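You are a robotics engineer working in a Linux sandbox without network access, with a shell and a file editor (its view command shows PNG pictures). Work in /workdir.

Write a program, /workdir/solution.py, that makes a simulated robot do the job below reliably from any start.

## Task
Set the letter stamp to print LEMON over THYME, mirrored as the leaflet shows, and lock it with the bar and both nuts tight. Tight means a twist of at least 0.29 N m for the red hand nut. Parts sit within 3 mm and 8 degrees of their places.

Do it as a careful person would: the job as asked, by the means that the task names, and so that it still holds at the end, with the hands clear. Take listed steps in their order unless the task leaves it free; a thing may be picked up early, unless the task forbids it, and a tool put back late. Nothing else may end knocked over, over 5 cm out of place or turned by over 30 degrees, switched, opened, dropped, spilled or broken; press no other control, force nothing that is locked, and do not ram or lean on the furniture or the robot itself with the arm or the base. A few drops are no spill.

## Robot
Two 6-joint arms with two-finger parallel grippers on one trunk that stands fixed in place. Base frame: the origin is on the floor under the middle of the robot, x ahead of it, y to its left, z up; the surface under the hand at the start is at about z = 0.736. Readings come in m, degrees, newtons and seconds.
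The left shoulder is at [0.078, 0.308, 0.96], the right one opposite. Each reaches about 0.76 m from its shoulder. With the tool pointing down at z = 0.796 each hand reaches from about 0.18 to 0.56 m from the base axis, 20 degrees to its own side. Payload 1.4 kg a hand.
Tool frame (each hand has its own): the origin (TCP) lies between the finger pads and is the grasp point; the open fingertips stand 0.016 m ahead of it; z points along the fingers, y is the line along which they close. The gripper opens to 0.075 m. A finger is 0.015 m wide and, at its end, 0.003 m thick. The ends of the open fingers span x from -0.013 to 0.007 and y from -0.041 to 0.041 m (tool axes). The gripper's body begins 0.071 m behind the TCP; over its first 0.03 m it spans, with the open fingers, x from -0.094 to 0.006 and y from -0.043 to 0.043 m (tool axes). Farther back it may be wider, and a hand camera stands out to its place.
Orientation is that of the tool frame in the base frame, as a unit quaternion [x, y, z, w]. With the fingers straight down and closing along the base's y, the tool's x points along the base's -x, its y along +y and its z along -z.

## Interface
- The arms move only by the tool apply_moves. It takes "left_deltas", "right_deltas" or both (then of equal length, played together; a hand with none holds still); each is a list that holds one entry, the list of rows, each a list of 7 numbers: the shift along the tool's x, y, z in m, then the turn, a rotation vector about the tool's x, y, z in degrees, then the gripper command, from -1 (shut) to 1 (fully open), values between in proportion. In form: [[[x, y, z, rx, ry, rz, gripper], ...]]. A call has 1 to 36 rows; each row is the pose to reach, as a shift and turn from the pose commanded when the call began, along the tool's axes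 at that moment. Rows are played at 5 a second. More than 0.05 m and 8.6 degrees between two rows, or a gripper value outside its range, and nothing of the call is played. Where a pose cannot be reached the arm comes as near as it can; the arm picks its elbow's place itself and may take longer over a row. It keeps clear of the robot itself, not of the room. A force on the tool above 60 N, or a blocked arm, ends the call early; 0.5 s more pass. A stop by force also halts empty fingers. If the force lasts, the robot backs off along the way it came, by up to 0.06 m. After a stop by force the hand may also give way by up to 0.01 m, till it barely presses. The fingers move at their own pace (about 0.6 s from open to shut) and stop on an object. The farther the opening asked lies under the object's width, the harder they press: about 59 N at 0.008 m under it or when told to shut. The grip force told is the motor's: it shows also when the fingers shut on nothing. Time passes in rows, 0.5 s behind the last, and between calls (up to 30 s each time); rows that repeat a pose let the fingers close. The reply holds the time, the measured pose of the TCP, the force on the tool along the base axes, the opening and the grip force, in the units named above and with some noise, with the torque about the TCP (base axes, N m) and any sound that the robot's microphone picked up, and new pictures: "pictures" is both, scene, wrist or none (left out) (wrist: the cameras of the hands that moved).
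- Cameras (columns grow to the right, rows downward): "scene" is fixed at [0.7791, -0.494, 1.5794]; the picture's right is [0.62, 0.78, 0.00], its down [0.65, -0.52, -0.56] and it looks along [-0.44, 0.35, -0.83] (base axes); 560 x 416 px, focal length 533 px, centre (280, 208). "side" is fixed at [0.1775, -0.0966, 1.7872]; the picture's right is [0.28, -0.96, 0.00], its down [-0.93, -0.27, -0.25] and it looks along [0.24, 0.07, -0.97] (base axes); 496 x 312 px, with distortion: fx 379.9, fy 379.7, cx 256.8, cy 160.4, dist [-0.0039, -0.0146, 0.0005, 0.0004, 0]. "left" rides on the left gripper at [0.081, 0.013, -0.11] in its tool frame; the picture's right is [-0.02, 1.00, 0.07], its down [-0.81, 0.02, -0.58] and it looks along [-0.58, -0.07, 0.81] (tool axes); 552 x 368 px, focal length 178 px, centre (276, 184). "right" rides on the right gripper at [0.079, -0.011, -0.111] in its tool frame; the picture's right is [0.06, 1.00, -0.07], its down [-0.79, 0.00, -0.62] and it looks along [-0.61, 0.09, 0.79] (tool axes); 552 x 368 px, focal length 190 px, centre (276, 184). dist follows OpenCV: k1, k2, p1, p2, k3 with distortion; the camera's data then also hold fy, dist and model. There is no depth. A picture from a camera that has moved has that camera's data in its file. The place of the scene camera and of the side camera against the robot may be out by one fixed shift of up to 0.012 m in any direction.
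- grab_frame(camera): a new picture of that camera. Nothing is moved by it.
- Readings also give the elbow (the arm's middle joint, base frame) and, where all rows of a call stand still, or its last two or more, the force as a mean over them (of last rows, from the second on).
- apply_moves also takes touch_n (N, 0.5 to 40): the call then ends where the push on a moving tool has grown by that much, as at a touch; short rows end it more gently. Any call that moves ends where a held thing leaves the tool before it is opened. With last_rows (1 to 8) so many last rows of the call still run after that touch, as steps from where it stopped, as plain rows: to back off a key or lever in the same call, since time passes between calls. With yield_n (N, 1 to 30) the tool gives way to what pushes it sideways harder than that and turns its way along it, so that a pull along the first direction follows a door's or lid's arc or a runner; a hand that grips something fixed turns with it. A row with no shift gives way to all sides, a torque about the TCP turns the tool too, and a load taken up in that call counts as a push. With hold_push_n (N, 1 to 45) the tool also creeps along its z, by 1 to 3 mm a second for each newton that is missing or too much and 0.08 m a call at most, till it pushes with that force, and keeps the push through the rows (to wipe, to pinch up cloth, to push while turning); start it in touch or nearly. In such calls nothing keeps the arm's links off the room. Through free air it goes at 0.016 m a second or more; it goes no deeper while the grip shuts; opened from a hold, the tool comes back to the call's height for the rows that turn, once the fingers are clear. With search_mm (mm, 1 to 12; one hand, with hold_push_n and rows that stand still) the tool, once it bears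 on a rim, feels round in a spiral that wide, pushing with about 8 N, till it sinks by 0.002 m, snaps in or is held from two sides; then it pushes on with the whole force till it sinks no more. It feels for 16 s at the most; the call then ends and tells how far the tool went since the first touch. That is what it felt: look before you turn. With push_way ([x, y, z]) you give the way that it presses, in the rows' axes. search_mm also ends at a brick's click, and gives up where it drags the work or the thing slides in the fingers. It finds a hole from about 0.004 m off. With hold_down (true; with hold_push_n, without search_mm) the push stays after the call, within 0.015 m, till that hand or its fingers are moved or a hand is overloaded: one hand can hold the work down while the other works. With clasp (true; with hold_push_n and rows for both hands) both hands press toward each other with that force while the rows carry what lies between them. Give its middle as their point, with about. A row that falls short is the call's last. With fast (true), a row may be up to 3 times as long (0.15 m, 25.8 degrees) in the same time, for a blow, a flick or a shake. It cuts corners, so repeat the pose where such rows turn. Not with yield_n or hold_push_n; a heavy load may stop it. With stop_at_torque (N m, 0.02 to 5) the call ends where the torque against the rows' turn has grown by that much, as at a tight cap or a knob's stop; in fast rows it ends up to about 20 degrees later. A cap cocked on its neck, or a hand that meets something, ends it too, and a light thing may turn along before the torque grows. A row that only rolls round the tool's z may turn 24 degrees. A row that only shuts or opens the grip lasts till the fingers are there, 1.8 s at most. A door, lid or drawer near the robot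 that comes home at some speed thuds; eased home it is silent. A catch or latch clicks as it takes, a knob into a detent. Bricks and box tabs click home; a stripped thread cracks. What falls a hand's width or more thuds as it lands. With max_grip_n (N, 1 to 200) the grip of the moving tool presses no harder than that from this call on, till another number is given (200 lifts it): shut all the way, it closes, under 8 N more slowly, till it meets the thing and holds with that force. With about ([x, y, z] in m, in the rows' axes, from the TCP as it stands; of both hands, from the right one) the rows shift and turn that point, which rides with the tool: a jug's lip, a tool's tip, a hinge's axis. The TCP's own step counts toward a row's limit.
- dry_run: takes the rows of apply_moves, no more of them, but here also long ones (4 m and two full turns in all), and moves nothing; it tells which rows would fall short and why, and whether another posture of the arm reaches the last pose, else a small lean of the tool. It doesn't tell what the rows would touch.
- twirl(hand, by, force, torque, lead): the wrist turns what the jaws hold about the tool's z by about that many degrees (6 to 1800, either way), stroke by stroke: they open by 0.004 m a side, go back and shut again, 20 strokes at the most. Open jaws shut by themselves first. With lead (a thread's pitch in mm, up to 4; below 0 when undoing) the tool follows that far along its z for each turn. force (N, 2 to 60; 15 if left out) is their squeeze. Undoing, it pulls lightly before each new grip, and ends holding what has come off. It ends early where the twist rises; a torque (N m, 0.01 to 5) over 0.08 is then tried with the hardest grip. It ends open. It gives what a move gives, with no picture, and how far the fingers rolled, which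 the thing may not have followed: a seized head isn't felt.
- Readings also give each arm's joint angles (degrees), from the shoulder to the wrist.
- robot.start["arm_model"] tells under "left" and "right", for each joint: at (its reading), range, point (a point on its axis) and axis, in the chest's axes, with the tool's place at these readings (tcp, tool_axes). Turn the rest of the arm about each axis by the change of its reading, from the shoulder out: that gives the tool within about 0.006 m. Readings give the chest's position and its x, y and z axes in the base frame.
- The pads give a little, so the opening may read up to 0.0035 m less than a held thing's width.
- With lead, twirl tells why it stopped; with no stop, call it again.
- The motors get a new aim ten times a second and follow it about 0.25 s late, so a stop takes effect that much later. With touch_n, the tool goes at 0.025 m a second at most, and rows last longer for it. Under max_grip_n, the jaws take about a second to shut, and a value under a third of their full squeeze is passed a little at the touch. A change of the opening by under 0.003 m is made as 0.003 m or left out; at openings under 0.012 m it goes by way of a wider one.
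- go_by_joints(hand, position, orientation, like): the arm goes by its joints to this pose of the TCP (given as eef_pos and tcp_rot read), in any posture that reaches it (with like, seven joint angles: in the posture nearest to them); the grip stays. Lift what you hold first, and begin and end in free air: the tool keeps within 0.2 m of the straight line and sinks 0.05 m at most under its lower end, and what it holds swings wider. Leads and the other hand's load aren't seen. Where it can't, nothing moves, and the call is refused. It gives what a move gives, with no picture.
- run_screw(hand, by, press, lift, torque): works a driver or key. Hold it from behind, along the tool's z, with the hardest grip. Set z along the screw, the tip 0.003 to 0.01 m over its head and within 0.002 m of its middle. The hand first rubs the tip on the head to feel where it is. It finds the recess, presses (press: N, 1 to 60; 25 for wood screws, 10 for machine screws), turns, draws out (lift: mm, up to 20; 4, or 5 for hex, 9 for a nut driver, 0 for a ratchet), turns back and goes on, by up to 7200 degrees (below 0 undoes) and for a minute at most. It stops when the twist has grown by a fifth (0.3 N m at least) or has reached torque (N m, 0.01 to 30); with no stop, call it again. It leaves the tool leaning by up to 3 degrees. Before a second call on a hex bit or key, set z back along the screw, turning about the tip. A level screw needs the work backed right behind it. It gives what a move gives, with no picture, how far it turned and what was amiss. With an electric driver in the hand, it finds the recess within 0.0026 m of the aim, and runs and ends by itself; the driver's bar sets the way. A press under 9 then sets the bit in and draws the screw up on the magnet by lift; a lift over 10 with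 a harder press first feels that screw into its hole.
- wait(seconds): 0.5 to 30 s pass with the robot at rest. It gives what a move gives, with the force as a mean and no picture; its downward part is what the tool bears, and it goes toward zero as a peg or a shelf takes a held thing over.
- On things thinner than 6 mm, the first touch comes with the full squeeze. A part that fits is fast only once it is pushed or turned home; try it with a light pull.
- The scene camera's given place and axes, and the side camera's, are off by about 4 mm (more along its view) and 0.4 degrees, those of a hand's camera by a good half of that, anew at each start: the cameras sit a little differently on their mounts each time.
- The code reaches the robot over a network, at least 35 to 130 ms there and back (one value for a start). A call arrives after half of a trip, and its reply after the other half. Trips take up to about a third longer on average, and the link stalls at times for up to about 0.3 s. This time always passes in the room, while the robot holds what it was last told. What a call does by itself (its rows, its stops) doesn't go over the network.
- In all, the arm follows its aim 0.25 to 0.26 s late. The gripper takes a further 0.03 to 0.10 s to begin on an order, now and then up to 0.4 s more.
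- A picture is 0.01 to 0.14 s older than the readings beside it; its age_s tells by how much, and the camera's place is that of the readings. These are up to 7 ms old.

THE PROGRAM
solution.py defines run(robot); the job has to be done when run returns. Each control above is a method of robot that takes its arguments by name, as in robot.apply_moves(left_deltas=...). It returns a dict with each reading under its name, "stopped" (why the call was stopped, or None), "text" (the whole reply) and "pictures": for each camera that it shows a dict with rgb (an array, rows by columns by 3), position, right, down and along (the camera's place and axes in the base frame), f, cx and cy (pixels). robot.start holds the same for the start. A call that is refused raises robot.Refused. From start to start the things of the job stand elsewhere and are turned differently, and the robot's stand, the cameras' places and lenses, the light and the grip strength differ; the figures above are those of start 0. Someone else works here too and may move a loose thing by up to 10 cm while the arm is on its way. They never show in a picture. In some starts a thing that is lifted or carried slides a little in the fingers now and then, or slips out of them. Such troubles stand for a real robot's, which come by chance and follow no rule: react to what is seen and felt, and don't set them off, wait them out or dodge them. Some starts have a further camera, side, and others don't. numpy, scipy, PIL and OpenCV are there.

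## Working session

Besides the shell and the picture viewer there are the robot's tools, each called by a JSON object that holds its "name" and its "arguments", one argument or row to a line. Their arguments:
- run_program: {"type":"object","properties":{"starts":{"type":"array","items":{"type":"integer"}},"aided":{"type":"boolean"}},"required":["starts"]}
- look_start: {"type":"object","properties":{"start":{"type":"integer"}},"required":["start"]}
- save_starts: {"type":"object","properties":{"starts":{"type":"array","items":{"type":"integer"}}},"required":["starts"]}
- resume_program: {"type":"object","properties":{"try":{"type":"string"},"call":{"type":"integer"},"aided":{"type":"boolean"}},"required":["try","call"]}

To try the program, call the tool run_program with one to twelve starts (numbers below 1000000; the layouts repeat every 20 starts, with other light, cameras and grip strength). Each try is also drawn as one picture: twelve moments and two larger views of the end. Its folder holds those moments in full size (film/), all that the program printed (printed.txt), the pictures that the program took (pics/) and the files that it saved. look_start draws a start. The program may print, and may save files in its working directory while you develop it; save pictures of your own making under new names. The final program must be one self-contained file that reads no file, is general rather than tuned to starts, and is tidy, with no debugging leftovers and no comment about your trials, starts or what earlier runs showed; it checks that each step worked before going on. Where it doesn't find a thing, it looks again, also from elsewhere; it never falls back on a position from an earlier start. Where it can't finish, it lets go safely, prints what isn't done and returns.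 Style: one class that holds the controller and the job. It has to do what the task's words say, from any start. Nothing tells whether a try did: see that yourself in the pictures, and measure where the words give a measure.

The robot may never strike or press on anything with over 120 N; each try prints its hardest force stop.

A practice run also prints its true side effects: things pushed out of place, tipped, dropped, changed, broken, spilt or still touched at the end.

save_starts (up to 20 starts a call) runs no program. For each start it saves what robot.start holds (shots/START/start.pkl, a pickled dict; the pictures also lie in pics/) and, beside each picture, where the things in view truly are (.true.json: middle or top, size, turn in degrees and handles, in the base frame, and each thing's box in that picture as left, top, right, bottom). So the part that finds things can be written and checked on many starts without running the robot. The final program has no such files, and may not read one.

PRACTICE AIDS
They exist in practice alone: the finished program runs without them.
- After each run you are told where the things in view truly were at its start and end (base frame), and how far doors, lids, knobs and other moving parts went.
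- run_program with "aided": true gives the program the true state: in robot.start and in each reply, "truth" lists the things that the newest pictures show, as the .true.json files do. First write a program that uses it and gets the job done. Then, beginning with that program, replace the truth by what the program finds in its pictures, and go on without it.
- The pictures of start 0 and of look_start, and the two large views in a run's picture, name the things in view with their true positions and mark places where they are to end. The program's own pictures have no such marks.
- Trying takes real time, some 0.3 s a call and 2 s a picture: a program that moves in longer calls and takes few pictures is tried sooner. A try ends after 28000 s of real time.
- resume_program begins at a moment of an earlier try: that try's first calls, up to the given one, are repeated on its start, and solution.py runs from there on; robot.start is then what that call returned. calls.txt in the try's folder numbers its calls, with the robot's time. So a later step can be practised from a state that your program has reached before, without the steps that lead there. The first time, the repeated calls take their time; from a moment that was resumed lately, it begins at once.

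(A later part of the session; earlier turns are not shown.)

View /workdir/runs/055_start465/film.png

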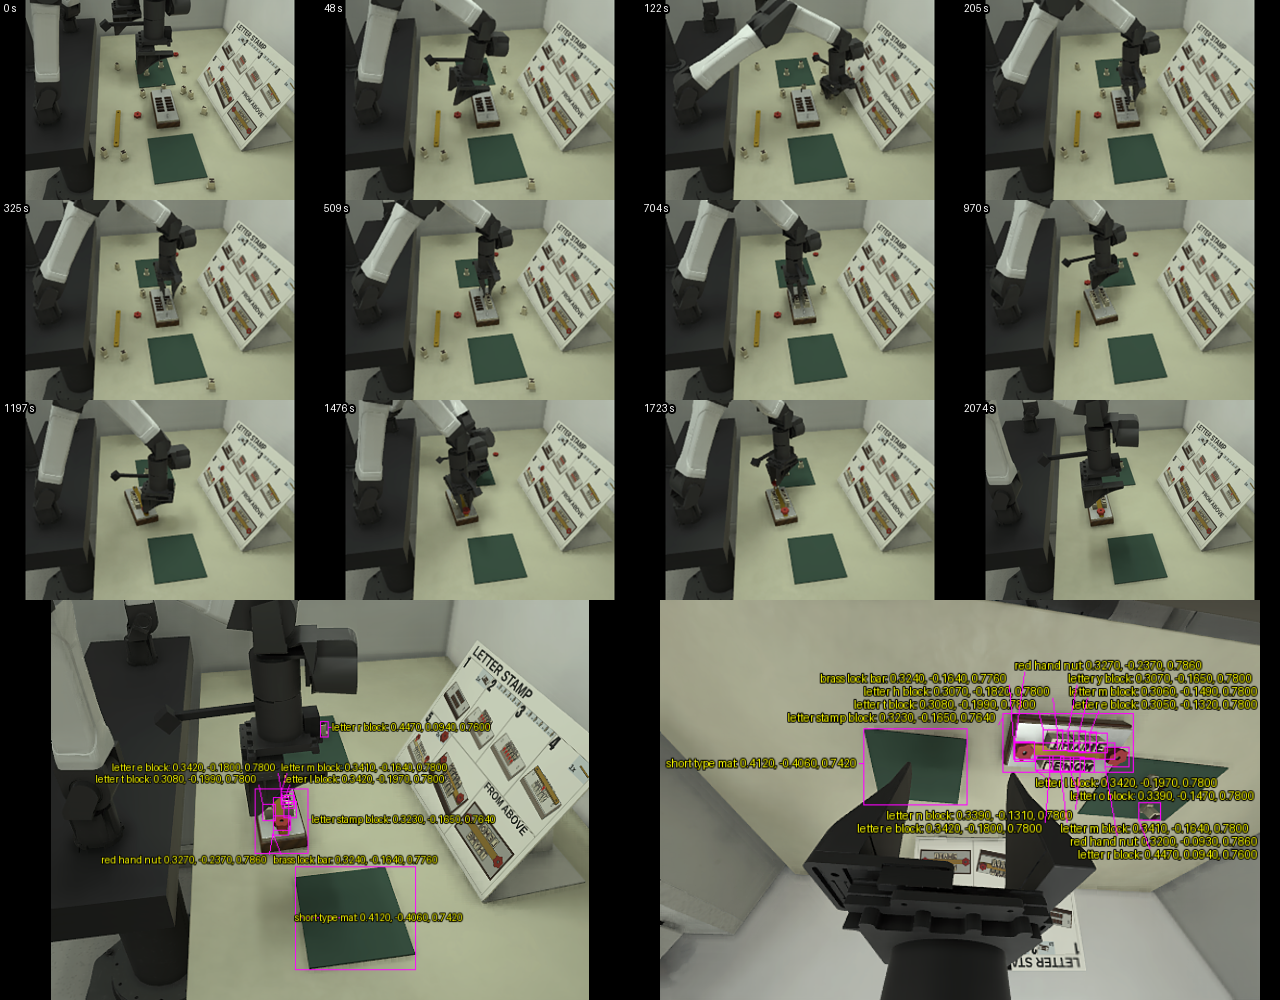

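```bash
cd /workdir; python dev/final.py; wc -l solution.py; grep -n "note(\|#dev\|spy(\|snap(\|open(\|pickle\|seated(self\|start[0-9]\|trial\|earlier" solution.py; sed -n 108,640p solution.py
```

```text
lines 2228 undefined {'reason'} unused {'_', '__init__'}
attrs never read {None}
long 0
2228 solution.py
2015:    def is_seated(self, hand, seat):


# ---------------------------------------------------------------- the parts' shapes

MM = 0.001
PLATE, STUD, POCKET_DEPTH, PITCH, ROW, STUD_X = 32.0, 17.0, 8.0, 16.5, 17.0, 72.0
FOOT, STEM, STEM_SIZE = 8.0, 30.5, (13.6, 15.8)
SIZE = {"block": (13.6, 24.0, 33.0), "nut": (25.2, 25.2, 13.0), "bar": (167.6, 16.2, 8.0),
        "stamp": (180.0, 80.0, PLATE)}
MAT, THREAD = 4.0, 0.8
ROWS = {"LEMON": ROW, "THYME": -ROW}
SYMMETRY = {"nut": 60, "bar": 180, "stamp": 180, "O": 180, "N": 180, "H": 180, "?": 180}

# Name and place on the stamp of each part, in the leaflet's order; mirrored, the words run from right to left.
Seat = namedtuple("Seat", "name x y z")
TYPE_SEATS = [Seat(letter, (2 - k) * PITCH, y, PLATE - POCKET_DEPTH)
              for word, y in ROWS.items() for k, letter in enumerate(word)]
BAR_SEAT = Seat("bar", 0.0, 0.0, PLATE)
SEATS = TYPE_SEATS + [BAR_SEAT] + [Seat("nut", x, 0.0, PLATE + SIZE["bar"][2]) for x in (STUD_X, -STUD_X)]


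def rectangle(length, width, x=0.0, y=0.0):
    return np.array([(1, 1), (-1, 1), (-1, -1), (1, -1)]) * [length / 2, width / 2] + [x, y]


def circle(radius, x=0.0, count=12):
    angle = np.linspace(0, 2 * np.pi, count, endpoint=False)
    return np.stack([x + radius * np.cos(angle), radius * np.sin(angle)], 1)


# The strokes of each letter as it prints; the type carries their mirror image.
STROKES = {
    "L": [[(-1, 1), (-1, -1), (0.9, -1)]],
    "E": [[(1, 1), (-1, 1), (-1, -1), (1, -1)], [(-1, 0), (0.5, 0)]],
    "M": [[(-1, -1), (-1, 1), (0, -0.3), (1, 1), (1, -1)]],
    "O": [circle(1.0)[np.arange(13) % 12]],
    "N": [[(-1, -1), (-1, 1), (1, -1), (1, 1)]],
    "T": [[(-1, 1), (1, 1)], [(0, 1), (0, -1)]],
    "H": [[(-1, 1), (-1, -1)], [(1, 1), (1, -1)], [(-1, 0), (1, 0)]],
    "Y": [[(-1, 1), (0, -0.1), (1, 1)], [(0, -0.1), (0, -1)]],
    "A": [[(-1, -1), (0, 1), (1, -1)], [(-0.7, -0.4), (0.7, -0.4)]],
    "R": [[(-1, -1), (-1, 1), (0.6, 1), (1, 0.5), (0.6, 0), (-1, 0)], [(0, 0), (1, -1)]],
}
LETTER_SPAN, STROKE_WIDTH, STROKE_END = (4.25, 5.65), 1.9, 0.6


def letter_outlines(letter):
    outlines = []
    for line in STROKES.get(letter, STROKES["O"]):
        points = np.array(line) * LETTER_SPAN * [-1, 1]
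            stroke = rectangle(norm(b - a) + 2 * STROKE_END, STROKE_WIDTH)
            outlines.append(stroke @ turn(2, heading(b - a))[:2, :2].T + (a + b) / 2)
    return outlines


# Colours against the table's, in linear light.
COLOUR = {"cream": (1.0, 1.0, 1.0), "ink": (0.08, 0.06, 0.07), "wood": (0.12, 0.06, 0.05), "steel": (1.0, 1.1, 1.7),
          "brass": (0.9, 0.5, 0.06), "red": (0.8, 0.08, 0.1), "hole": (0.06, 0.04, 0.04), "rim": (0.25, 0.2, 0.2)}

# Least and most that a part's red and blue may be against its green, as logarithms.
TINT = {"block": [(-0.35, -0.95), (0.65, 0.25)], "nut": [(1.1, -9), (5, 2)], "bar": [(-0.2, -9), (1.3, -0.7)],
        "stamp": [(-1, -1), (1, 1)]}


def layers_of(name):
    """A part as layers from the bottom up: outlines, lower and upper height, material."""
    length, width, height = SIZE[kind_of(name)]
    if name == "stamp":
        pockets = [rectangle(14.6, 25.0, k * PITCH, y) for k in range(-2, 3) for y in ROWS.values()]
        plate, floor = [rectangle(172.0, 72.0)], PLATE - POCKET_DEPTH
        return [([rectangle(length, width)], 0, floor, "wood"), (plate, floor, PLATE, "rim"),
                (plate, PLATE, PLATE, "steel"), (pockets, PLATE, PLATE, "hole")]
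    if name == "bar":
        outline = rectangle(length - 8, width - 8).repeat(3, 0) + circle(4.2) @ turn(2, -15)[:2, :2]
        return [([outline], 0, height, "brass")]
    if name == "nut":
        lobes = circle(12.75 - 1.25 * np.cos(np.arange(36) * np.pi / 3), count=36)
        return [([circle(8.0)], 0, 3, "red"), ([lobes], 3, height, "red"), ([circle(3.5)], height, height, "hole")]
    ledges = [([rectangle(length, width / 2, 0, side * width / 4)], FOOT, FOOT, f"cream {side}") for side in (-1, 1)]
    return [([rectangle(length, width)], 0, FOOT, "cream"), *ledges, ([rectangle(*STEM_SIZE)], FOOT, STEM, "cream"),
            (letter_outlines(name), STEM, height, "ink")]


def kind_of(name):
    """Blocks are named by their letter, or "?" while it is unread; other parts by their kind."""
    return name if name in SIZE else "block"


def build_shape(layers, scale):
    """Flat faces of a stack of layers; faces of one material that look the same way share a shade."""
    faces, shades = [], {}
    for outlines, low, high, material in layers:
        level = (low + high) / 2
        for outline in outlines if high > low else ():
            for a, b in zip(outline, np.roll(outline, -1, 0)):
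                normal = np.array([b[1] - a[1], a[0] - b[0], 0]) / norm(b - a)
                way = "top" if material == "ink" else round(heading(normal) / 90) % 4
                faces.append(([(*a, low), (*b, low), (*b, high), (*a, high)], normal, (material, way), level))
        for outline in outlines:
            faces.append(([(*p, high) for p in outline], (0, 0, 1), (material, "top"), level))
            if low == 0:
                faces.append(([(*p, low) for p in outline], (0, 0, -1), (material, "bottom"), level))
    corners, normals, keys, levels = zip(*faces)
    shade = np.array([shades.setdefault(key, len(shades)) for key in keys])
    points, first = np.concatenate(corners) * scale * MM, np.cumsum([0] + [len(c) for c in corners])
    colours = np.array([np.multiply(COLOUR[key.split()[0]], 1.0 if way == "top" else 0.55) for key, way in shades])
    return SimpleNamespace(points=points, first=first, normals=np.array(normals, float), shade=shade, colours=colours,
                           offsets=(points[first[:-1]] * normals).sum(1), levels=np.array(levels) * scale * MM)


@lru_cache(maxsize=None)
def shape_of(name, scale, fitted=()):
    """Shape of a part, with the parts (name, x, y, z) that have been fitted to it."""
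    stack = {}
    for part, x, y, z in ((name, 0, 0, 0),) + fitted:
        for outlines, low, high, material in layers_of(part):
            low, high = (max(h + z, PLATE) if z else h for h in (low, high))
            stack.setdefault((low, high, material), []).extend(outline + [x, y] for outline in outlines)
    return build_shape([(outlines, *key) for key, outlines in stack.items()], scale)


def finger_corners(side, opening):
    """Corners of one wedge-shaped finger in the tool frame."""
    sections = [(16, -5, 6, 3), (0, -19, 7, 6), (-67, -70, 15, 28)]
    return np.array([(x * MM, side * (opening / 2 + y * MM), z * MM)
                     for z, back, front, thick in sections for x in (back, front) for y in (0, thick)])


# ---------------------------------------------------------------- pictures

LINEAR_LIGHT = ((np.arange(256) / 255) ** 2.2).astype(np.float32)
FAINT_EDGE = 0.02


def blur(image, sigma):
    return cv2.GaussianBlur(image, (0, 0), sigma).reshape(image.shape)


def disc(radius):
    return cv2.getStructuringElement(cv2.MORPH_ELLIPSE, (2 * radius + 1,) * 2)


def masked_blur(image, mask, sigma, elsewhere=None):
    """Local mean of a colour image over the pixels of the mask alone."""
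    weight = mask.astype(np.float32)[..., None]
    elsewhere = image if elsewhere is None else elsewhere
    return (blur(image * weight, sigma) + 0.01 * elsewhere) / (blur(weight, sigma) + 0.01)


def fill_in(image, mask, sigma):
    """The colours under the mask, carried out over the whole image."""
    overall = image[mask].mean(0) if mask.any() else image.mean((0, 1))
    return masked_blur(image, mask, sigma, masked_blur(image, mask, 3 * sigma, overall))


def correlation(a, b):
    if len(a) < 8:
        return 0.0
    a, b = a - a.mean(), b - b.mean()
    return float(a @ b / (norm(a) * norm(b) + 1e-9))


def edge_field(image, faint=0.0):
    """The edges' directions as vectors of the doubled angle; edges stronger than `faint` all count alike."""
    across, down = (cv2.Scharr(image, -1, *way, scale=1 / 32).reshape(*image.shape[:2], -1) for way in ((1, 0), (0, 1)))
    field = np.dstack([(across**2 - down**2).mean(2), (2 * across * down).mean(2)])
    return field / ((across**2 + down**2).mean(2, keepdims=True) + faint**2) if faint else field


def edge_support(light, cover, mask):
    """Share of the edges of a drawn region along which the picture has edges too."""
    drawn, seen = edge_field(cover)[mask], edge_field(np.log(light + 0.004), FAINT_EDGE)[mask]
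    return float((drawn * seen).sum() / (norm(drawn, axis=1).sum() + 1e-6))


def camera_pose(picture):
    u, _, v = np.linalg.svd(np.array([picture["right"], picture["down"], picture["along"]]).T)
    pose = shift(*picture["position"])
    pose[:3, :3] = u @ v
    return pose


def make_view(picture, pose):
    """A picture in linear light, with its lens, its pose and the mask of what is not hidden."""
    lens = np.array([[picture["f"], 0, picture["cx"] - 0.5], [0, picture["f"], picture["cy"] - 0.5], [0, 0, 1]])
    light = blur(LINEAR_LIGHT[np.asarray(picture["rgb"])], 0.7)
    return SimpleNamespace(light=light, lens=lens, pose=pose, clear=np.ones(light.shape[:2], np.uint8))


def altered(record, **changes):
    return SimpleNamespace(**{**vars(record), **changes})


def shrink(view, factor):
    if factor == 1:
        return view
    light = blur(view.light, 0.75 * factor)[::factor, ::factor]
    clear = cv2.erode(view.clear, disc(factor))[::factor, ::factor]
    return SimpleNamespace(light=light, clear=clear, pose=view.pose, lens=view.lens / [[factor], [factor], [1]])


def project(lens, points):
    """Pixels of points that are given in the camera's frame."""
    return (points / np.maximum(points[..., 2:], 0.005))[..., :2] * lens[0, 0] + lens[:2, 2]


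def hide(view, corners):
    """Takes a convex body out of a view's mask."""
    hull = cv2.convexHull(np.round(project(view.lens, apply(inv(view.pose), corners))).astype(np.int32))
    cv2.fillConvexPoly(view.clear, hull, 0)
    cv2.polylines(view.clear, [hull], True, 0, 3)


def render(shape, pose, lens, size, fine):
    """Number of the face (from 1) at each pixel, on a grid `fine` times finer; pose is in the camera's frame."""
    eye = inv(pose)[:3, 3]
    corners = np.round(((project(lens, apply(pose, shape.points)) + 0.5) * fine - 0.5) * 16).astype(np.int32)
    image = np.zeros((size[1] * fine, size[0] * fine), np.uint16)
    order = np.argsort(-abs(shape.levels - eye[2]), kind="stable")
    for k in order[(shape.normals @ eye > shape.offsets)[order]]:
        cv2.fillPoly(image, [corners[shape.first[k]:shape.first[k + 1]]], int(k) + 1, shift=4)
    return image


def compare(view, shape, pose, softness):
    """Renders a shape at a pose and compares it with the picture; None where too little of it is in view.

    The background is carried in from around the shape, and each shade gets the colour that suits the picture
    best. `slopes` tells how the rendering changes as the shape moves, bright areas bleed and edges soften.
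    """
    pose = inv(view.pose) @ pose
    points = apply(pose, shape.points)
    corners = project(view.lens, points)
    low = np.maximum(corners.min(0).astype(int) - 8, 0)
    high = np.minimum(corners.max(0).astype(int) + 9, view.clear.shape[::-1])
    if (high - low).min() < 14 or points[:, 2].min() < 0.006:
        return None
    size, window = tuple((high - low).tolist()), np.s_[low[1]:high[1], low[0]:high[0]]
    light, clear, lens = view.light[window], view.clear[window] > 0, view.lens.copy()
    lens[:2, 2] -= low
    fine = 7 if size[0] * size[1] < 10000 else 5
    faces = render(shape, pose, lens, size, fine)
    shades = np.append(0, shape.shade + 1).astype(np.uint8).take(faces)
    cover = np.dstack([cv2.resize(cv2.inRange(shades, k, k), size, interpolation=cv2.INTER_AREA)
                       for k in range(len(shape.colours) + 1)])
    near = cv2.dilate((cover[..., 0] < 200).astype(np.uint8), disc(2)) > 0
    used = near & clear
    if used.sum() < 40:
        return None

    cover = blur(cover.astype(np.float32) / 255, softness**0.5)
    behind = fill_in(light, clear & ~near, 1.5)
    gain = 1 / (np.maximum(masked_blur(light, clear, 3.0).mean(2, keepdims=True), 0.3 * light[used].mean()) + 0.003)
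    known, largest = cover[..., :1] * behind, 1 + cover[..., 1:].sum((0, 1)).argmax()
    pure = cv2.erode(((cover[..., largest] > 0.9) & clear).astype(np.uint8), disc(1)) > 0
    if pure.sum() > 150:
        known = known + cover[..., [largest]] * (fill_in(light, pure, 3.0) - light[pure].mean(0))
    share, rest = (cover[..., 1:] * gain)[used], ((light - known) * gain)[used]
    ridge = 0.01 * gain.mean()**2
    colours = np.linalg.solve(share.T @ share + ridge * np.eye(share.shape[1]),
                              share.T @ rest + ridge * light[used].mean(0))
    dark = shape.colours.max(1) < 0.3
    body = np.average(colours[~dark], 0, share.sum(0)[~dark] + 1e-6).clip(0.001)
    colours[dark] = np.minimum(colours[dark], 0.35 * body.max())
    model = known + cover[..., 1:] @ np.maximum(colours, 0).astype(np.float32)
    error, contrast = (((image - masked_blur(image, used, 2.0)) * gain)[used]
                       for image in (light - model, light - behind))

    face = faces[fine // 2::fine, fine // 2::fine].astype(int) - 1
    rays = np.dstack([*np.meshgrid(*map(np.arange, size)), np.ones(face.shape)]) @ inv(lens).T
    facing = np.minimum((rays * (shape.normals @ pose[:3, :3].T)[face]).sum(2), -1e-6)
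    depth = np.where(face >= 0, (shape.offsets - shape.normals @ inv(pose)[:3, 3])[face] / facing, np.inf)
    depth = cv2.erode(depth.clip(points[:, 2].min(), points[:, 2].max()), disc(2))[used][:, None, None]
    rays = rays[used][:, None]
    across, down = ((cv2.Scharr(model, -1, *way, scale=1 / 32) * gain)[used] for way in ((1, 0), (0, 1)))
    push = np.dstack([-across, -down, across * rays[..., 0] + down * rays[..., 1]]) * lens[0, 0] / depth
    twist = np.cross(rays * depth - pose[:3, 3], push)
    slopes = np.dstack([push @ view.pose[:3, :3].T * MM, np.radians(twist @ view.pose[:3, :3].T),
                        np.hypot(across, down), (cv2.Laplacian(model, -1) * gain)[used]])
    marks = used & (cover[..., 1:][..., dark].sum(2) > 0.05) & (cover[..., 0] < 0.15)
    detail = correlation(light[marks].sum(1), model[marks].sum(1))
    return SimpleNamespace(error=error, contrast=contrast, slopes=slopes.reshape(-1, 8), seen=used.sum() / near.sum(),
                           detail=detail, tint=np.log(body[::2] / body[1]),
                           outline=edge_support(light, cover[..., 0], clear),
                           strokes=edge_support(light, cover[..., 1:][..., dark].sum(2), clear))


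def fit(view, shape, guess, spread, stages=(1,), steps=7):
    """Moves a shape until its rendering matches the picture, which is first shrunk by each factor of `stages`.

    `spread` is how far the guess may be off, in mm and degrees along the axes of the view's frame. The result
    holds the pose, the share of the local contrast that it explains, and how firmly the picture fixes the pose.
    """
    result = SimpleNamespace(pose=guess, score=0.0, firmness=np.zeros((6, 6)), seen=0.0, detail=0.0, outline=0.0,
                             strokes=0.0, tint=np.zeros(2))
    prior, moved = np.diag(np.append(1 / np.square(spread), [0, 0])), np.zeros(8)
    for factor in stages:
        small, softness = shrink(view, factor), 0.9
        for _ in range(steps * factor):
            match = compare(small, shape, result.pose, softness)
            if match is None:
                result.score = 0.0
                break
            misfit = (match.error**2).mean(1)
            weight = np.repeat(1 / (1 + misfit / (8 * misfit.mean() + 1e-9)), 3) / (30 * misfit.mean() + 1e-4)
            normal = match.slopes.T @ (match.slopes * weight[:, None]) + np.diag([0] * 6 + [10, 10])
            step = np.linalg.solve(normal + prior, match.slopes.T @ (match.error.ravel() * weight) - prior @ moved)
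            moved += step
            softness = np.clip(softness + 2 * step[7], 0.45, 1.6)
            result.pose = (shift(*guess[:3, 3]) @ from_vector(moved[:6] * [MM, MM, MM, 1, 1, 1])
                           @ shift(*-guess[:3, 3]) @ guess)
            unexplained = match.error.ravel() - match.slopes[:, 6:] @ step[6:].clip(-0.25, 0.25)
            result.score = max(0.0, 1 - (unexplained**2).sum() / ((match.contrast**2).sum() + 1e-9))
            result.firmness = normal[:6, :6] - normal[:6, 6:] @ inv(normal[6:, 6:]) @ normal[6:, :6]
            result.seen, result.detail, result.tint = match.seen, match.detail, match.tint
            result.outline, result.strokes = match.outline, match.strokes
            if step[:6] @ result.firmness @ step[:6] < 0.1 / factor:
                break
    return result


def sample(view, places):
    """A picture's colours and mask at a table of points."""
    pixels = project(view.lens, apply(inv(view.pose), places)).astype(np.float32)
    light = cv2.remap(view.light, pixels, None, cv2.INTER_LINEAR, borderMode=cv2.BORDER_REPLICATE)
    return light + 0.002, cv2.remap(view.clear, pixels, None, cv2.INTER_NEAREST) > 0


def plan_view(view, centre, reach, cell):
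    """The picture laid on the level plane through `centre`: colours, mask and the place of each cell."""
    steps = np.arange(-round(reach / cell), round(reach / cell) + 1) * cell
    places = np.dstack(np.meshgrid(steps, -steps) + (np.zeros((len(steps),) * 2),)) + centre
    return *sample(view, places), places


def plan_sketch(shape, pose, centre, eye, count, cell, ground=0.9):
    """What plan_view would show of a shape on a plain ground, seen from `eye`."""
    offset = (eye - centre) / cell
    lens = np.array([[offset[2], 0, count + offset[0]], [0, offset[2], count - offset[1]], [0, 0, 1]])
    size = (2 * count + 1,) * 2
    faces = render(shape, inv(shift(*eye) @ turn(0, 180)) @ pose, lens, size, 4)
    colours = np.vstack([(ground,) * 3, shape.colours[shape.shade]]).astype(np.float32)
    return blur(cv2.resize(colours.take(faces, 0), size, interpolation=cv2.INTER_AREA), 0.9)


def peaks(scores, least, radius, count):
    rows, columns = np.nonzero((scores > least) & (scores == cv2.dilate(scores, disc(radius))))
    return sorted(zip(rows, columns), key=lambda at: -scores[at])[:count]


def seek(view, shape, poses, height, reach, cell, count=1, by_edges=False, least=0.25):
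    """Rough poses: each of `poses` is slid over the level plane at `height`, by up to `reach`."""
    def tones(light, clear):
        tone = np.log(light) @ np.float32([[0, 1, 0], [0.6, -1, -1], [0, 0, 1]])
        return (tone - masked_blur(tone, clear, 4.0)) * clear[..., None]

    centre = np.array([*poses[:, :2, 3].mean(0), height])
    half = int(norm(carry_points(poses, shape.points)[..., :2] - centre[:2], axis=2).max() / cell) + 7
    light, clear, places = plan_view(view, centre, reach + half * cell, cell)
    image, scores = edge_field(np.log(light), FAINT_EDGE) * clear[..., None] if by_edges else tones(light, clear), []
    for pose in poses:
        sketch = plan_sketch(shape, pose, centre, view.pose[:3, 3], half, cell, 4.0 if by_edges else 0.9)
        if by_edges:
            pattern = edge_field(np.log(sketch))
            scores.append(cv2.matchTemplate(image, pattern, cv2.TM_CCORR) / (norm(pattern, axis=2).sum() + 1e-6))
        else:
            pattern = tones(sketch, np.ones(sketch.shape[:2], bool))
            covered = cv2.dilate((abs(sketch - 0.9).max(2) > 0.05).astype(np.float32), disc(4))
            energy = cv2.matchTemplate((image**2).sum(2) + 0.02, covered, cv2.TM_CCORR)
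            scores.append(cv2.matchTemplate(image, pattern, cv2.TM_CCORR) / np.sqrt(energy) / (norm(pattern) + 1e-6))
    best, scores = np.argmax(scores, 0), np.max(scores, 0)
    return [(scores[at], shift(*places[half:, half:][at] - centre) @ poses[best[at]])
            for at in peaks(scores, least, 5, count)]


def inking(light):
    """How much darker each cell of a plan view is than its surroundings; wide dark areas don't count."""
    grey = np.sqrt(light.mean(2))
    return 1 - grey / cv2.morphologyEx(grey, cv2.MORPH_CLOSE, disc(3))


@lru_cache(maxsize=None)
def letter_patterns():
    """Every letter at every turn, as seen from straight above."""
    keys = list(product(STROKES, range(0, 360, 12)))
    top = np.array([0, 0, SIZE["block"][2] * MM])
    patterns = -np.sqrt([plan_sketch(shape_of(letter, 1.0), turn(2, yaw), top, top * 100, 8, MM).mean(2)[disc(8) > 0]
                         for letter, yaw in keys])
    patterns -= patterns.mean(1, keepdims=True)
    return keys, patterns / norm(patterns, axis=1, keepdims=True)


def seek_letters(view, centre, reach, scale):
    """For each spot round `centre` (on the table) that looks like an upright block, its likeliest letters and poses."""
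    rise = np.array([0, 0, (STEM + 1) * scale * MM])
    light, clear, places = plan_view(view, centre + rise, reach + 0.01, scale * MM)
    grey = inking(light)
    rays = places - view.pose[:3, 3]
    steep = norm(rays[..., :2], axis=2) < -1.6 * rays[..., 2]
    inside = cv2.erode(clear.astype(np.uint8), disc(8), borderValue=0) > 0
    rows, columns = np.nonzero((blur(grey, 3.0) > 0.035) & steep & inside)
    windows = np.lib.stride_tricks.sliding_window_view(grey, (17, 17))[rows - 8, columns - 8][:, disc(8) > 0]
    windows = windows - windows.mean(1, keepdims=True)
    keys, patterns = letter_patterns()
    match = (windows / (norm(windows, axis=1, keepdims=True) + 1e-6)) @ patterns.T
    scores, index = np.zeros(grey.shape, np.float32), np.zeros(grey.shape, int)
    scores[rows, columns], index[rows, columns] = match.max(1), np.arange(len(rows))
    spots = []
    for row, column in peaks(scores, 0.6, 6, 25):
        around = np.s_[row - 3:row + 4, column - 3:column + 4]
        local = match[index[around].ravel()] * (scores[around].reshape(-1, 1) > 0)
        by_turn = local.max(0).reshape(len(STROKES), -1)
        by_turn = (by_turn * (by_turn >= ndimage.maximum_filter1d(by_turn, 5, mode="wrap"))).ravel()
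        feet = places[around].reshape(-1, 3) - rise
        spots.append([(keys[k][0], shift(*feet[local[:, k].argmax()]) @ turn(2, keys[k][1]))
                      for k in np.argsort(-by_turn)[:4] if by_turn[k] > by_turn.max() - 0.15])
    return spots


def lying_poses(centre, scale):
    """A block that has fallen on either of its sides at `centre`, at every turn."""
    length, width, height = np.multiply(SIZE["block"], scale * MM)
    sides = [shift(-height / 2, 0, length / 2) @ turn(1, 90), shift(0, height / 2, 0.55 * width) @ turn(0, 100)]
    return [shift(*centre) @ turn(2, np.arange(0, 360, 15)) @ side for side in sides]


def guises_of(kind):
    return (kind, "?") if kind == "block" else (kind,)


def sight(view, kind, centre, reach, scale, doubt=0.1):
    """All upright blocks, lying blocks ("?"), nuts or bars that a picture shows within `reach` of a point under them.

    `doubt` is how many degrees the camera's tilt may be off.
    """
    def guesses(poses, height, cell, count):
        top = centre[2] + height * scale * MM
        found = seek(view, shape_of(kind, scale), poses, top, reach, cell, count, by_edges=kind == "?")
        return [[(kind, pose)] for likeness, pose in found if likeness > 0.45]

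    def judged(name, pose):
        match = match_part(view, name, scale, pose, (6, 6, 2 * doubt, doubt, doubt, 10))
        edges = match.strokes * max(match.outline, 0)**0.5 / 0.45 if name in STROKES else match.outline / 0.6
        return altered(match, quality=match.quality * np.clip(edges, 0, 1)**2)

    if kind == "block":
        spots = seek_letters(view, centre, reach, scale)
    elif kind == "?":
        spots = [spot for poses in lying_poses(centre, scale) for spot in guesses(poses, SIZE["block"][0], 0.0012, 8)]
    else:
        step, cell = (15, 0.0015) if kind == "nut" else (5, 0.003)
        spots = guesses(shift(*centre) @ turn(2, np.arange(0, SYMMETRY[kind], step)), SIZE[kind][2], cell, 4)
    sightings = []
    for likeliest, *others in spots:
        matches = [judged(*likeliest)]
        matches += [judged(*other) for other in others if matches[0].score > 0.3]
        sightings.append(max(matches, key=lambda match: match.quality))
    return [sighting for sighting in sightings if sighting.quality > (0.35 if kind == "block" else 0.5)]


def align_ends(view, pose, scale):
    """Slides the pose of the bar along its length until the ends that are in view lie where its colour ends."""
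    length, _, height = np.multiply(SIZE["bar"], scale * MM)
    steps, eye, slides = np.arange(-40, 41) * 0.5 * MM, (inv(pose) @ view.pose)[0, 3], []
    for end in (-1, 1):
        points = np.stack(grid(end * (length / 2 + steps), [-4 * MM, 4 * MM], [height * (end * eye < length / 2)]), 1)
        light, clear = sample(view, apply(pose, points).reshape(-1, 2, 3))
        profile = light.mean(1)
        yellow = np.log(profile[:, 0] / profile[:, 2])
        level = max(np.median(yellow[-20:]) + 0.35, 0.6 * min(np.median(yellow[10:35]), 2))
        rough = np.cumsum((yellow - level).clip(-0.35, 0.35)).argmax()
        near = abs(steps - steps[rough]) < 4 * MM
        if clear.any(1)[near].all() and 4 < rough < len(steps) - 5:
            slides.append(end * np.average(steps, weights=near * norm(np.gradient(profile, axis=0), axis=1)**2 + 1e-15))
    return pose @ shift(np.mean(slides or 0))


def match_part(view, name, scale, guess, spread, stages=(1,), fitted=()):
    """A sighting: the fit of a named part, with its pose in the camera's frame and its quality from 0 to 1.

    The bar gleams unevenly, so it is fitted by its hue alone; in the hand's shadow, the stamp is judged by its edges.
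    """
    shape = shape_of(name, scale, fitted)
    if name == "bar":
        hues = altered(view, light=0.5 * (view.light + 1e-4) / (view.light.max(2, keepdims=True) + 1e-4))
        pose = align_ends(view, fit(hues, shape, guess, spread, (4, 2, 1), 3).pose, scale)
        match = fit(hues, shape, pose, [0.01] * 6, (2,))
    else:
        match = fit(view, shape, guess, spread, stages)
    least, most = TINT[kind_of(name)]
    tinted = ((match.tint > least) & (match.tint < most)).all() or name == "bar" and match.score * match.outline > 0.6
    quality = match.score * (match.detail if name in STROKES else 0.9) * tinted
    if name == "stamp":
        quality = max(quality * min(2 * match.strokes, 1), 0.7 * min(match.outline, match.strokes) * (match.seen > 0.4))
    return altered(match, name=name, view=view, scale=scale, local=inv(view.pose) @ match.pose, quality=quality)


def mosaic(views, centre, cell, measure):
    """Median over the views of a measure that is taken on the logarithm of their plan views, and the cells' places."""
    plans = []
    for view in views:
        light, clear, places = plan_view(view, centre, 0.6, cell)
        ahead, values = apply(inv(view.pose), places), np.atleast_3d(measure(np.log(light)))
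        clear = (cv2.erode(clear.astype(np.uint8), disc(2)) > 0) & (norm(ahead, axis=2) < 0.48) & (ahead[..., 2] > 0.05)
        plans.append(np.ma.masked_array(values, np.broadcast_to(~clear[..., None], values.shape)))
    return np.ma.median(np.ma.stack(plans), 0).filled(0).squeeze(), places


def standing_out(tone):
    """How much each cell differs from its surroundings; straight edges don't count."""
    levels = (255 + 40 * tone).clip(0, 255).astype(np.uint8)
    return blur(cv2.absdiff(levels, cv2.medianBlur(levels, 15)).max(2) / 40, 1.0).clip(0, 1)


def shows_part(view, name, pose, scale):
    """Whether a nut lies a little above that pose, or a block there reads as this letter, the right way up."""
    def likeness(letter, yaw):
        sketch = plan_sketch(shape_of(letter, 1.0), turn(2, yaw), top, (inv(pose) @ view.pose)[:3, 3] / scale, 7, MM)
        return cv2.matchTemplate(np.sqrt(light.mean(2)), np.sqrt(sketch[:, 1:-1].mean(2)), cv2.TM_CCOEFF_NORMED).max()

    if name == "nut":
        ring = np.insert(circle(7.5, count=24), 2, SIZE["nut"][2] + 4, axis=1)
        light, clear = sample(view, apply(pose, ring[None] * scale * MM))
        return np.mean(clear & (light[..., 0] > 2.5 * light[..., 1])) > 0.7
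    top = np.array([0, 0, (STEM + 1) * MM])
    light, clear, _ = plan_view(altered(view, pose=inv(pose) @ view.pose), top * scale, 0.009 * scale, scale * MM)
    best = max(likeness(letter, yaw) for letter, yaw in product(STROKES, (0, 180)))
    return clear[3:-3, 3:-3].all() and likeness(name, 0) > max(0.6, best) - 0.08

# ---------------------------------------------------------------- arm errors and planning

# How far the readings may be off: six joint zeros, sag of four joints (degrees), the camera's mount (mm, degrees).
```

```bash
cd /workdir; cat src/p6_look.py | grep -v "note(\|#dev"
```

```text
    # ------------------------------------------------------------ the look round

    def spot_stamp(self):
        """Rough pose of the stamp: the one on which the cameras agree best."""
        shape, found = shape_of("stamp", self.scale, self.fitted), []
        for camera in self.robot.start["pictures"]:
            if camera in HANDS:
                view = self.look(camera)
            else:
                picture = self.robot.grab_frame(camera=camera)["pictures"][camera]
                view = make_view(picture, camera_pose(picture))
            poses = shift(0.5, 0, self.table) @ turn(2, np.arange(-180, 0, 10))
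            for likeness, guess in seek(view, shape, poses, self.table + PLATE * MM, 0.36, 0.003, 3):
                match = fit(view, shape, guess, [15, 15, 15, 3, 3, 10])
                found.append((likeness * (0.3 + match.score) * match.seen, guess))
        support = [sum(score for score, other in found if norm(other[:3, 3] - pose[:3, 3]) < 0.04) + own
                   for own, pose in found]
        return found[np.argmax(support)][1] if max(support, default=0) > 0.7 else None

    def survey(self, x, y, span=0.4):
        """Pictures of the table round a point, from many postures of both arms."""
        views = []
        for hand in HANDS:
            side = np.sign(ARM_BASE[hand][1])
            across = np.linspace(np.clip(y + side * span, -span - 0.08, span + 0.08), y / 2 + side * 0.04, 4)
            spots = ([(x - 0.14, y, 0) for y in across] + [(x, y, side * roll) for roll in (-80, 0, 80)]
                     + [(x + 0.1, y, side * 70) for y in across[::-1]]
                     + [(x - 0.02, y, side * -60) for y in across[:3]])
            views += [self.view_from_above([hand], np.array([*spot, self.table + PLATE * MM]), 0.19, 0.11, roll)
                      for *spot, roll in spots]
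        return [view for view in views if view]

    def place_of(self, sighting):
        """Pose of what a picture showed, by the present knowledge of the arm's errors and the parts' scale."""
        local = sighting.local.copy()
        local[:3, 3] *= self.scale / sighting.scale
        return sighting.view.pose @ local

    def calibrate(self, views, groups):
        """Finds the arms' errors, table height and parts' scale with which the sightings of each thing agree."""
        sightings = [sighting for group in groups for sighting in group]
        owner = np.repeat(np.arange(len(groups)), [len(group) for group in groups])
        local = np.array([sighting.local for sighting in sightings])
        joints = np.array([sighting.view.joints for sighting in sightings])
        hands = np.array([sighting.view.hand for sighting in sightings])
        scales = np.array([sighting.scale for sighting in sightings])
        noise = np.diag(np.square([0.8, 0.8, 0.8, 0.25, 0.25, 0.25]))
        doubts = inv([sighting.firmness + 1e-4 * np.eye(6) for sighting in sightings])
        weights = inv(np.linalg.cholesky(doubts + noise))
        yaws = np.array([heading(self.place_of(sighting)[:, 0]) for sighting in sightings])
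        periods = np.array([SYMMETRY.get(sighting.name, 180) for sighting in sightings])
        clearest = [self.place_of(group[0]) for group in groups]
        places = np.array([[*pose[:2, 3] / MM, 0, heading(pose[:, 0])] for pose in clearest])
        flips = np.round((yaws - places[owner, 3]) / periods) * periods
        lifts = np.array([0.3 if group[0].name == "stamp" else 2.0 for group in groups])
        postures = inverse("left", shift(*grid((0.3, 0.35, 0.4, 0.45), (0.1, 0.3)), 0.8) @ DOWN)

        def adopt(values):
            for hand, errors in zip(HANDS, values[2:34].reshape(2, -1)):
                self.arms[hand].errors = USUAL_ERRORS + errors * ERROR_SPREAD
            self.table, self.scale = ROUGH_TABLE_HEIGHT + 0.007 * values[0], 1 + 0.05 * values[1]
            return values[34:].reshape(-1, 4)

        def residuals(values, tolerance):
            x, y, lift, yaw = adopt(values)[owner].T
            seen = local.copy()
            seen[:, :3, 3] *= (self.scale / scales)[:, None]
            for hand in HANDS:
                own = hands == hand
                seen[own] = self.true_pose(hand, joints[own]) @ self.mount(hand) @ seen[own]
            error = to_vector(shift(-x * MM, -y * MM, -self.table - lift * MM) @ seen @ turn(2, -yaw - flips))
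            error = np.einsum("nij,nj->ni", weights, error / VECTOR_UNIT)
            error /= (1 + (error**2).sum(1, keepdims=True) / tolerance**2)**0.42
            shifts = [(self.true_pose(hand, postures) - forward(hand, postures))[:, :3, 3] for hand in HANDS]
            return np.concatenate([error.ravel(), (shifts / TOOL_SHIFT).ravel(), values[:34], values[36::4] / lifts])

        values = np.concatenate([[(self.table - ROUGH_TABLE_HEIGHT) / 0.007, (self.scale - 1) / 0.05],
                                 *((self.arms[hand].errors - USUAL_ERRORS) / ERROR_SPREAD for hand in HANDS),
                                 places.ravel()])
        for tolerance in (10, 3):
            values = least_squares(residuals, values, args=(tolerance,), max_nfev=20, ftol=1e-4).x
        adopt(values)
        for view in views:
            view.pose = self.true_pose(view.hand, view.joints) @ self.mount(view.hand)

    def sight_stamp(self, view, fitted, poses, reach, rises=(0,)):
        """The stamp in a picture, sought round the poses; at several heights while the arm's errors are unknown."""
        shape, top = shape_of("stamp", self.scale, fitted), poses[0, 2, 3] + (PLATE + len(fitted)) * MM
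        cell, least = (0.002, 0.15) if reach < 0.05 else (0.003, 0.3)
        found = [item for rise in rises
                 for item in seek(view, shape, shift(z=rise) @ poses, top + rise, reach, cell, least=least)]
        spread = [15, 15, 15, 4, 4, 10] if len(rises) > 1 else [8, 8, 2, 0.4, 0.4, 6]
        return [match_part(view, "stamp", self.scale, guess, spread, (2, 1), fitted)
                for _, guess in sorted(found, key=lambda item: item[0])[-1:]]

    def group(self, sightings, tolerance, label=str):
        """Sightings that show one and the same thing, the clearest first."""
        groups = []
        for sighting in sorted(sightings, key=lambda sighting: -sighting.quality):
            gaps = [norm((self.place_of(sighting) - self.place_of(group[0]))[:2, 3])
                    if label(group[0].name) == label(sighting.name) else np.inf for group in groups]
            if min(gaps, default=np.inf) < tolerance:
                groups[np.argmin(gaps)].append(sighting)
            else:
                groups.append([sighting])
        return groups

    def sight_all(self, views, kinds):
        return [sighting for view, kind in product(views, kinds)
                for sighting in sight(view, kind, np.array([*view.pose[:2, 3], self.table]), 0.24, self.scale, 2.0)]

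    def middle_of(self, thing):
        return apply(thing.pose, [0, 0, self.size_of(thing.name)[2] / 2])

    def enlist(self, views, sightings):
        """Adds the things that the sightings show, and as unread blocks of no trust whatever else stands out."""
        clutter, places = mosaic(views, np.array([*self.middle, self.table + 0.008]), GROUND_CELL, standing_out)
        clutter, found = blur(clutter, 1.5), []
        for group in self.group(sightings, 0.008, kind_of):
            weights = np.array([0.55 * item.quality**3 * (0.25 / norm(item.local[:3, 3]))**4 for item in group])
            votes = [weights[[other.name == item.name for other in group]].sum() for item in group]
            best = group[np.argmax(votes + 0.01 * weights)]
            trust = min(max(votes), 0.3) if best.name == "?" else max(votes)
            if trust > (0.2 if best.name == "?" else 0.6) or self.ground_at(clutter, self.place_of(best)[:3, 3]) > 0.2:
                found.append(SimpleNamespace(name=best.name, pose=self.place_of(best), trust=trust, checked=False))
        found.sort(key=lambda thing: (thing.name != "stamp", -thing.trust))
        found += [SimpleNamespace(name="?", pose=shift(*places[at][:2], self.table), trust=0.0, checked=False)
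                  for at in peaks(clutter, 0.25, 3, 80)]
        for thing in found:
            x, y = thing.pose[:2, 3] - self.middle
            room = self.room_at(thing.pose[:3, 3], trust=-1)
            if room > 0.004 if thing.trust > 0.3 else room > 0.011 and -0.28 < x < 0.26 and abs(y) < 0.58:
                self.things.append(thing)

    def map_ground(self, views):
        """Maps the mats and how far each point of the table lies from an edge of a mat or of the known table."""
        plan, places = mosaic(views, np.array([*self.middle, self.table]), GROUND_CELL,
                              lambda tone: np.dstack([tone[..., 1] - tone[..., 0], np.gradient(tone, axis=1)]))
        x, y = places[..., 0], places[..., 1]
        sure = np.array([self.middle_of(thing) for thing in self.things if thing.trust > 0.3])
        low, high = sure.min(0), np.maximum(sure.max(0), self.middle_of(self.stamp) + 0.09)
        self.limits[0] = high[0]
        self.widen_limits(low, high)
        mats = np.zeros(x.shape, np.uint8)
        band = (x > low[0]) & (x < self.limits[0])
        green = band & (plan[..., 0] > np.percentile(plan[band & (y > low[1]) & (y < high[1]), 0], 30) + 0.33)
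        for outline in cv2.findContours(green.astype(np.uint8), cv2.RETR_EXTERNAL, cv2.CHAIN_APPROX_SIMPLE)[0]:
            if cv2.contourArea(outline) * GROUND_CELL**2 > 0.003:
                cv2.fillConvexPoly(mats, np.round(cv2.boxPoints(cv2.minAreaRect(outline))).astype(np.int32), 1)
        edges = []
        for slope in np.arange(-0.2, 0.2, 0.01):
            nearest = (sure[:, 0] - slope * sure[:, 1]).min()
            line = np.round((nearest - x + slope * y) / GROUND_CELL)
            edges += [(norm(plan[line == k, 1:].clip(-0.1, 0.1).sum(0)), slope, nearest - k * GROUND_CELL)
                      for k in range(4, 36)]
        _, slope, front = max(edges)
        inside = x - slope * y - front
        known = (inside > 0.008) & (x < high[0]) & (y > low[1] - 0.1) & (y < high[1] + 0.1)
        footing = sum(ndimage.distance_transform_edt(known & (mats == on), GROUND_CELL) for on in (0, 1))
        self.ground = SimpleNamespace(places=places, mats=mats, footing=footing, inside=inside)

    def ground_at(self, layer, points):
        """Values of a map of the table at the given points."""
        cells = np.round((points[..., :2] - self.middle) / GROUND_CELL * [1, -1]).astype(int) + len(layer) // 2
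        return layer[cells[..., 1].clip(0, len(layer) - 1), cells[..., 0].clip(0, len(layer) - 1)]

    def look_round(self):
        """Finds the stamp, then the arms' errors, the loose parts and the free table."""
        for hand in HANDS:
            self.park(hand)
        rough = self.spot_stamp()
        if rough is None:
            for hand in HANDS:
                self.view_from_above([hand], np.array([0.48, ARM_BASE[hand][1] / 3, self.table]), 0.3, 0.15)
                rough = self.spot_stamp() if rough is None else rough
        if rough is None:
            raise RuntimeError("the stamp is not in view")
        self.middle = rough[:2, 3]
        self.limits = rough[[0, 1, 1], 3] + [0.11, -0.48, 0.48]
        views = self.survey(*self.middle)
        guesses, rises = rough @ turn(2, [-7, 0, 7]), np.arange(-0.03, 0.04, 0.012)
        stamps = [sighting for view in views for sighting in self.sight_stamp(view, (), guesses, 0.09, rises)
                  if sighting.quality > 0.6]
        if len(stamps) < 3:
            raise InterruptedError("the stamp was not seen clearly")
        self.calibrate(views, [max(self.group(stamps, 0.06), key=len)])
        parts = self.sight_all(views, ("block", "nut", "bar"))
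        for tolerance in (0.02, 0.01):
            self.calibrate(views, [group for group in self.group(stamps + parts, tolerance) if len(group) > 2])
        self.enlist(views, max(self.group(stamps, 0.008), key=len) + parts + self.sight_all(views, ["?"]))
        self.stamp = self.things[0]
        self.stamp.checked = True
        self.map_ground(views)

    # ------------------------------------------------------------ keeping track of things

    def hide_load(self, view):
        load = self.arms[view.hand].load
        if load:
            fingers = np.concatenate([finger_corners(side, load.width) for side in (-1, 1)])
            for corners in (apply(load.held, self.corners_of(load.name, 0.003)), fingers):
                hide(view, apply(self.tool(view.hand), corners))

    def locate_stamp(self, view, loose=()):
        """Renews the stamp's pose from a picture, with `loose` parts lying on it; False if it isn't seen."""
        self.hide_load(view)
        fitted = self.fitted + loose
        guess = shift(*self.stamp.pose[:2, 3], self.table) @ turn(2, heading(self.stamp.pose[:, 0]))
        found = [match_part(view, "stamp", self.scale, guess, [8, 8, 2, 0.4, 0.4, 4], (2, 1), fitted)]
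        found += self.sight_stamp(view, fitted, guess @ turn(2, [-5, 0, 5]), 0.03)
        if max(sighting.quality for sighting in found) < 0.55:
            found += self.sight_stamp(view, fitted, guess @ turn(2, np.arange(0, 360, 6)), 0.25)
        best = max(found, key=lambda sighting: sighting.quality)
        if best.quality > 0.42:
            self.stamp.pose = nearest_turn("stamp", best.pose, guess)
        return best.quality > 0.42

    def search_stamp(self, hands):
        """Looks for the stamp from higher up and from several sides, also where the fixed cameras see it."""
        self.stamp.checked = True
        for arm in self.arms.values():
            arm.parked = False
        for roll, distance in product((0, 70, -70), (0.28, 0.2)):
            rough = self.spot_stamp() if roll and distance < 0.25 else None
            if rough is not None:
                self.stamp.pose = nearest_turn("stamp", rough, self.stamp.pose)
            view = self.view_from_above(hands, self.stamp.pose[:3, 3], distance, TRAVEL_HEIGHT, roll)
            if view and self.locate_stamp(view):
                return True
        return False

    def confirm(self, view, thing):
        """Refines a loose thing's place from a close picture; gives how clearly it is seen there, turned that way.

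        The thing is sought on the level, or, if it is seen from low down, on a slope that faces the camera.
        """
        ray = (thing.pose - view.pose)[:3, 3]
        line = view.pose[:3, 3] + np.outer(np.linspace(0, 0.93, 30), ray)
        for other in self.things:
            in_line = gap(line, other.pose, self.size_of(other.name)).min() < 0.003
            if in_line and other is not thing and other.trust > 0.3:
                hide(view, apply(other.pose, self.corners_of(other.name, 0.001)))
        slope = max(0.0, 45 - np.degrees(np.arcsin(-ray[2] / norm(ray))))
        frame = turn(1, slope) @ turn(2, -heading(ray))
        view, pose = altered(view, pose=frame @ view.pose), frame @ thing.pose
        top = apply(pose, [0, 0, self.size_of(thing.name)[2]])[2]
        cell, unread = 0.002 if thing.name == "bar" else 0.001, thing.name == "?"
        found = seek(view, shape_of(thing.name, self.scale), pose[None], top, 0.016, cell, by_edges=unread)
        matches = [match_part(view, thing.name, self.scale, guess, (4, 4, 0.1, 0.05, 0.05, 0.3 if slope else 1.5))
                   for guess in [pose] + [guess for _, guess in found]]
        best = max(matches, key=lambda match: match.quality + unread * match.outline)
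        if best.quality > 0.3:
            thing.pose = inv(frame) @ best.pose
        return max(best.quality, 0.25 * (1 - matches[0].seen))

    def check_spot(self, view, thing, spot):
        """Makes sure that the table is bare where a thing is to be put; any edge there is marked on the map."""
        self.hide_load(view)
        for other in self.things:
            if other.trust > 0.3 and other is not self.arms[view.hand].load:
                hide(view, apply(other.pose, self.corners_of(other.name, 0.006) * [1, 1, 1 + (other is self.stamp)]))
        light, clear, places = plan_view(view, spot[:3, 3], 0.11, 0.002)
        sharp = norm(edge_field(np.log(light + 0.004)), axis=2) > 0.17**2
        edges = places[sharp & (cv2.erode(clear.astype(np.uint8), disc(2)) > 0)]
        edges = edges[gap(edges, spot, self.size_of(thing.name)) < 0.005]
        if len(edges) > 8:
            for edge in edges:
                room = norm(self.ground.places - edge, axis=2) - 0.006
                self.ground.footing = np.minimum(self.ground.footing, room).clip(0)
            raise InterruptedError("the place was not free")

    def sight_near(self, view, thing):
        """The best sighting at a thing's place, or else one nearby that may be it and is not known as another."""
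        def plausible(sighting):
            middle = self.middle_of(sighting)
            margin = 0.02 if sighting.name == "?" else -0.01
            return (self.room_at(middle, thing, 0.3) > 0.004 and self.ground_at(self.ground.inside, middle) > margin
                    and (norm((middle - centre)[:2]) < 0.03 or len({thing.name, sighting.name} - {"?"}) < 2))

        centre = self.middle_of(thing)
        centre[2] = self.table + self.ground_at(self.ground.mats, centre) * MAT * MM
        for reach in (0.02, 0.14)[:1 + (thing.trust > 0.3)]:
            found = [sighting for guise in guises_of(kind_of(thing.name))
                     for sighting in sight(view, guise, centre, reach, self.scale) if plausible(sighting)]
            if found:
                return max(found, key=lambda sighting: sighting.quality - 0.3 * (sighting.name == "?"))
        return None

    def examine(self, thing):
        """Looks at a thing from several sides until two readings agree; strikes it off the list if it isn't there."""
        readings, seen = [altered(thing)], False
        for roll in (None, -60, 60, 0):
            view = self.view_from_above(HANDS, self.middle_of(thing), 0.15, TRAVEL_HEIGHT, roll)
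            best = view and self.sight_near(view, thing)
            if best:
                thing.name, thing.pose, thing.checked, seen = best.name, best.pose, True, True
                if any(alike(best, reading, 0.008) for reading in readings):
                    thing.trust = 1.0
                    self.widen_limits(self.middle_of(thing))
                    return
                readings.append(best)
            elif not seen and (roll is not None or thing.trust <= 0.3 and self.footing_at(thing) < 0.016):
                break
        thing.trust = 0.1
        if not seen:
            self.forget(thing)

    def footing_at(self, thing):
        return self.ground_at(self.ground.footing, self.middle_of(thing))

    def forget(self, thing):
        self.things = [other for other in self.things if other is not thing]

    def find(self, name):
        """The loose part of that name, or else a block that has yet to be stood up and read."""
        wanted, kind = [seat.name for seat in self.pending()], kind_of(name)
        for searches in range(3):
            if searches:
                views = self.survey(*self.middle + [0.06 * (3 - 2 * searches), 0], 0.5)
                self.things = [thing for thing in self.things if thing.trust > 0.3 and kind_of(thing.name) != kind]
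                self.enlist(views, self.sight_all(views, guises_of(kind)))
            while True:
                known = [thing for thing in self.things if thing.trust > 0.3 and kind_of(thing.name) == kind]
                names = [thing.name for thing in known]
                for thing in known:
                    if thing.name == name and thing.checked:
                        return thing
                surplus = Counter(names) - Counter(wanted)
                doubtful = [thing for thing in self.things if kind_of(thing.name) == kind and not thing.checked
                            and (thing.trust or "?" not in names)
                            and (thing.name == name or thing.trust < 0.6 or thing.name in surplus)]
                if not doubtful:
                    break
                self.examine(max(doubtful, key=lambda thing: (thing.name == name, thing.name in wanted,
                                                              thing.trust + self.footing_at(thing))))
            if "?" in names:
                return known[names.index("?")]
        raise RuntimeError(f"no {name} was found")
```

{"name": "run_program", "arguments": {
  "starts": [480,481,482,483,484,485,486,487,488,489,490,491]
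}}

```text
start 480: the simulator could not run this start; take another

start 481: the simulator could not run this start; take another

start 482: the simulator could not run this start; take another

start 483: the simulator could not run this start; take another

start 484: the simulator could not run this start; take another

start 485: the simulator could not run this start; take another

start 486: the simulator could not run this start; take another

start 487: the simulator could not run this start; take another

start 488: the simulator could not run this start; take another

start 489: the simulator could not run this start; take another

start 490: the simulator could not run this start; take another

start 491: the simulator could not run this start; take another
```

```bash
cd /workdir; df -h . /tmp | cat; free -m; ls runs | tail -16; du -sh runs; ls -la solution.py; python -m py_compile solution.py && echo ok; for d in runs/056*; do echo $d $(ls $d); done; uptime
```

```text
Filesystem      Size  Used Avail Use% Mounted on
/dev/vda        252G  6.3G   75G   8% /
/dev/vda        252G  6.3G   75G   8% /
               total        used        free      shared  buff/cache   available
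Mem:            3983         292        3758          13         112        3690
Swap:              0           0           0
054_start454
054_start457
055_start445
055_start465
056_start480
056_start481
056_start482
056_start483
056_start484
056_start485
056_start486
056_start487
056_start488
056_start489
056_start490
056_start491
4.5G	runs
-rw-r--r-- 1 agent agent 119479 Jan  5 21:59 solution.py
ok
runs/056_start480 pics printed.txt solution.py
runs/056_start481 pics printed.txt solution.py
runs/056_start482 pics printed.txt solution.py
runs/056_start483 pics printed.txt solution.py
runs/056_start484 pics printed.txt solution.py
runs/056_start485 pics printed.txt solution.py
runs/056_start486 pics printed.txt solution.py
runs/056_start487 pics printed.txt solution.py
runs/056_start488 pics printed.txt solution.py
runs/056_start489 pics printed.txt solution.py
runs/056_start490 pics printed.txt solution.py
runs/056_start491 pics printed.txt solution.py
 05:18:41 up  9:33,  0 users,  load average: 0.04, 0.03, 0.00
```

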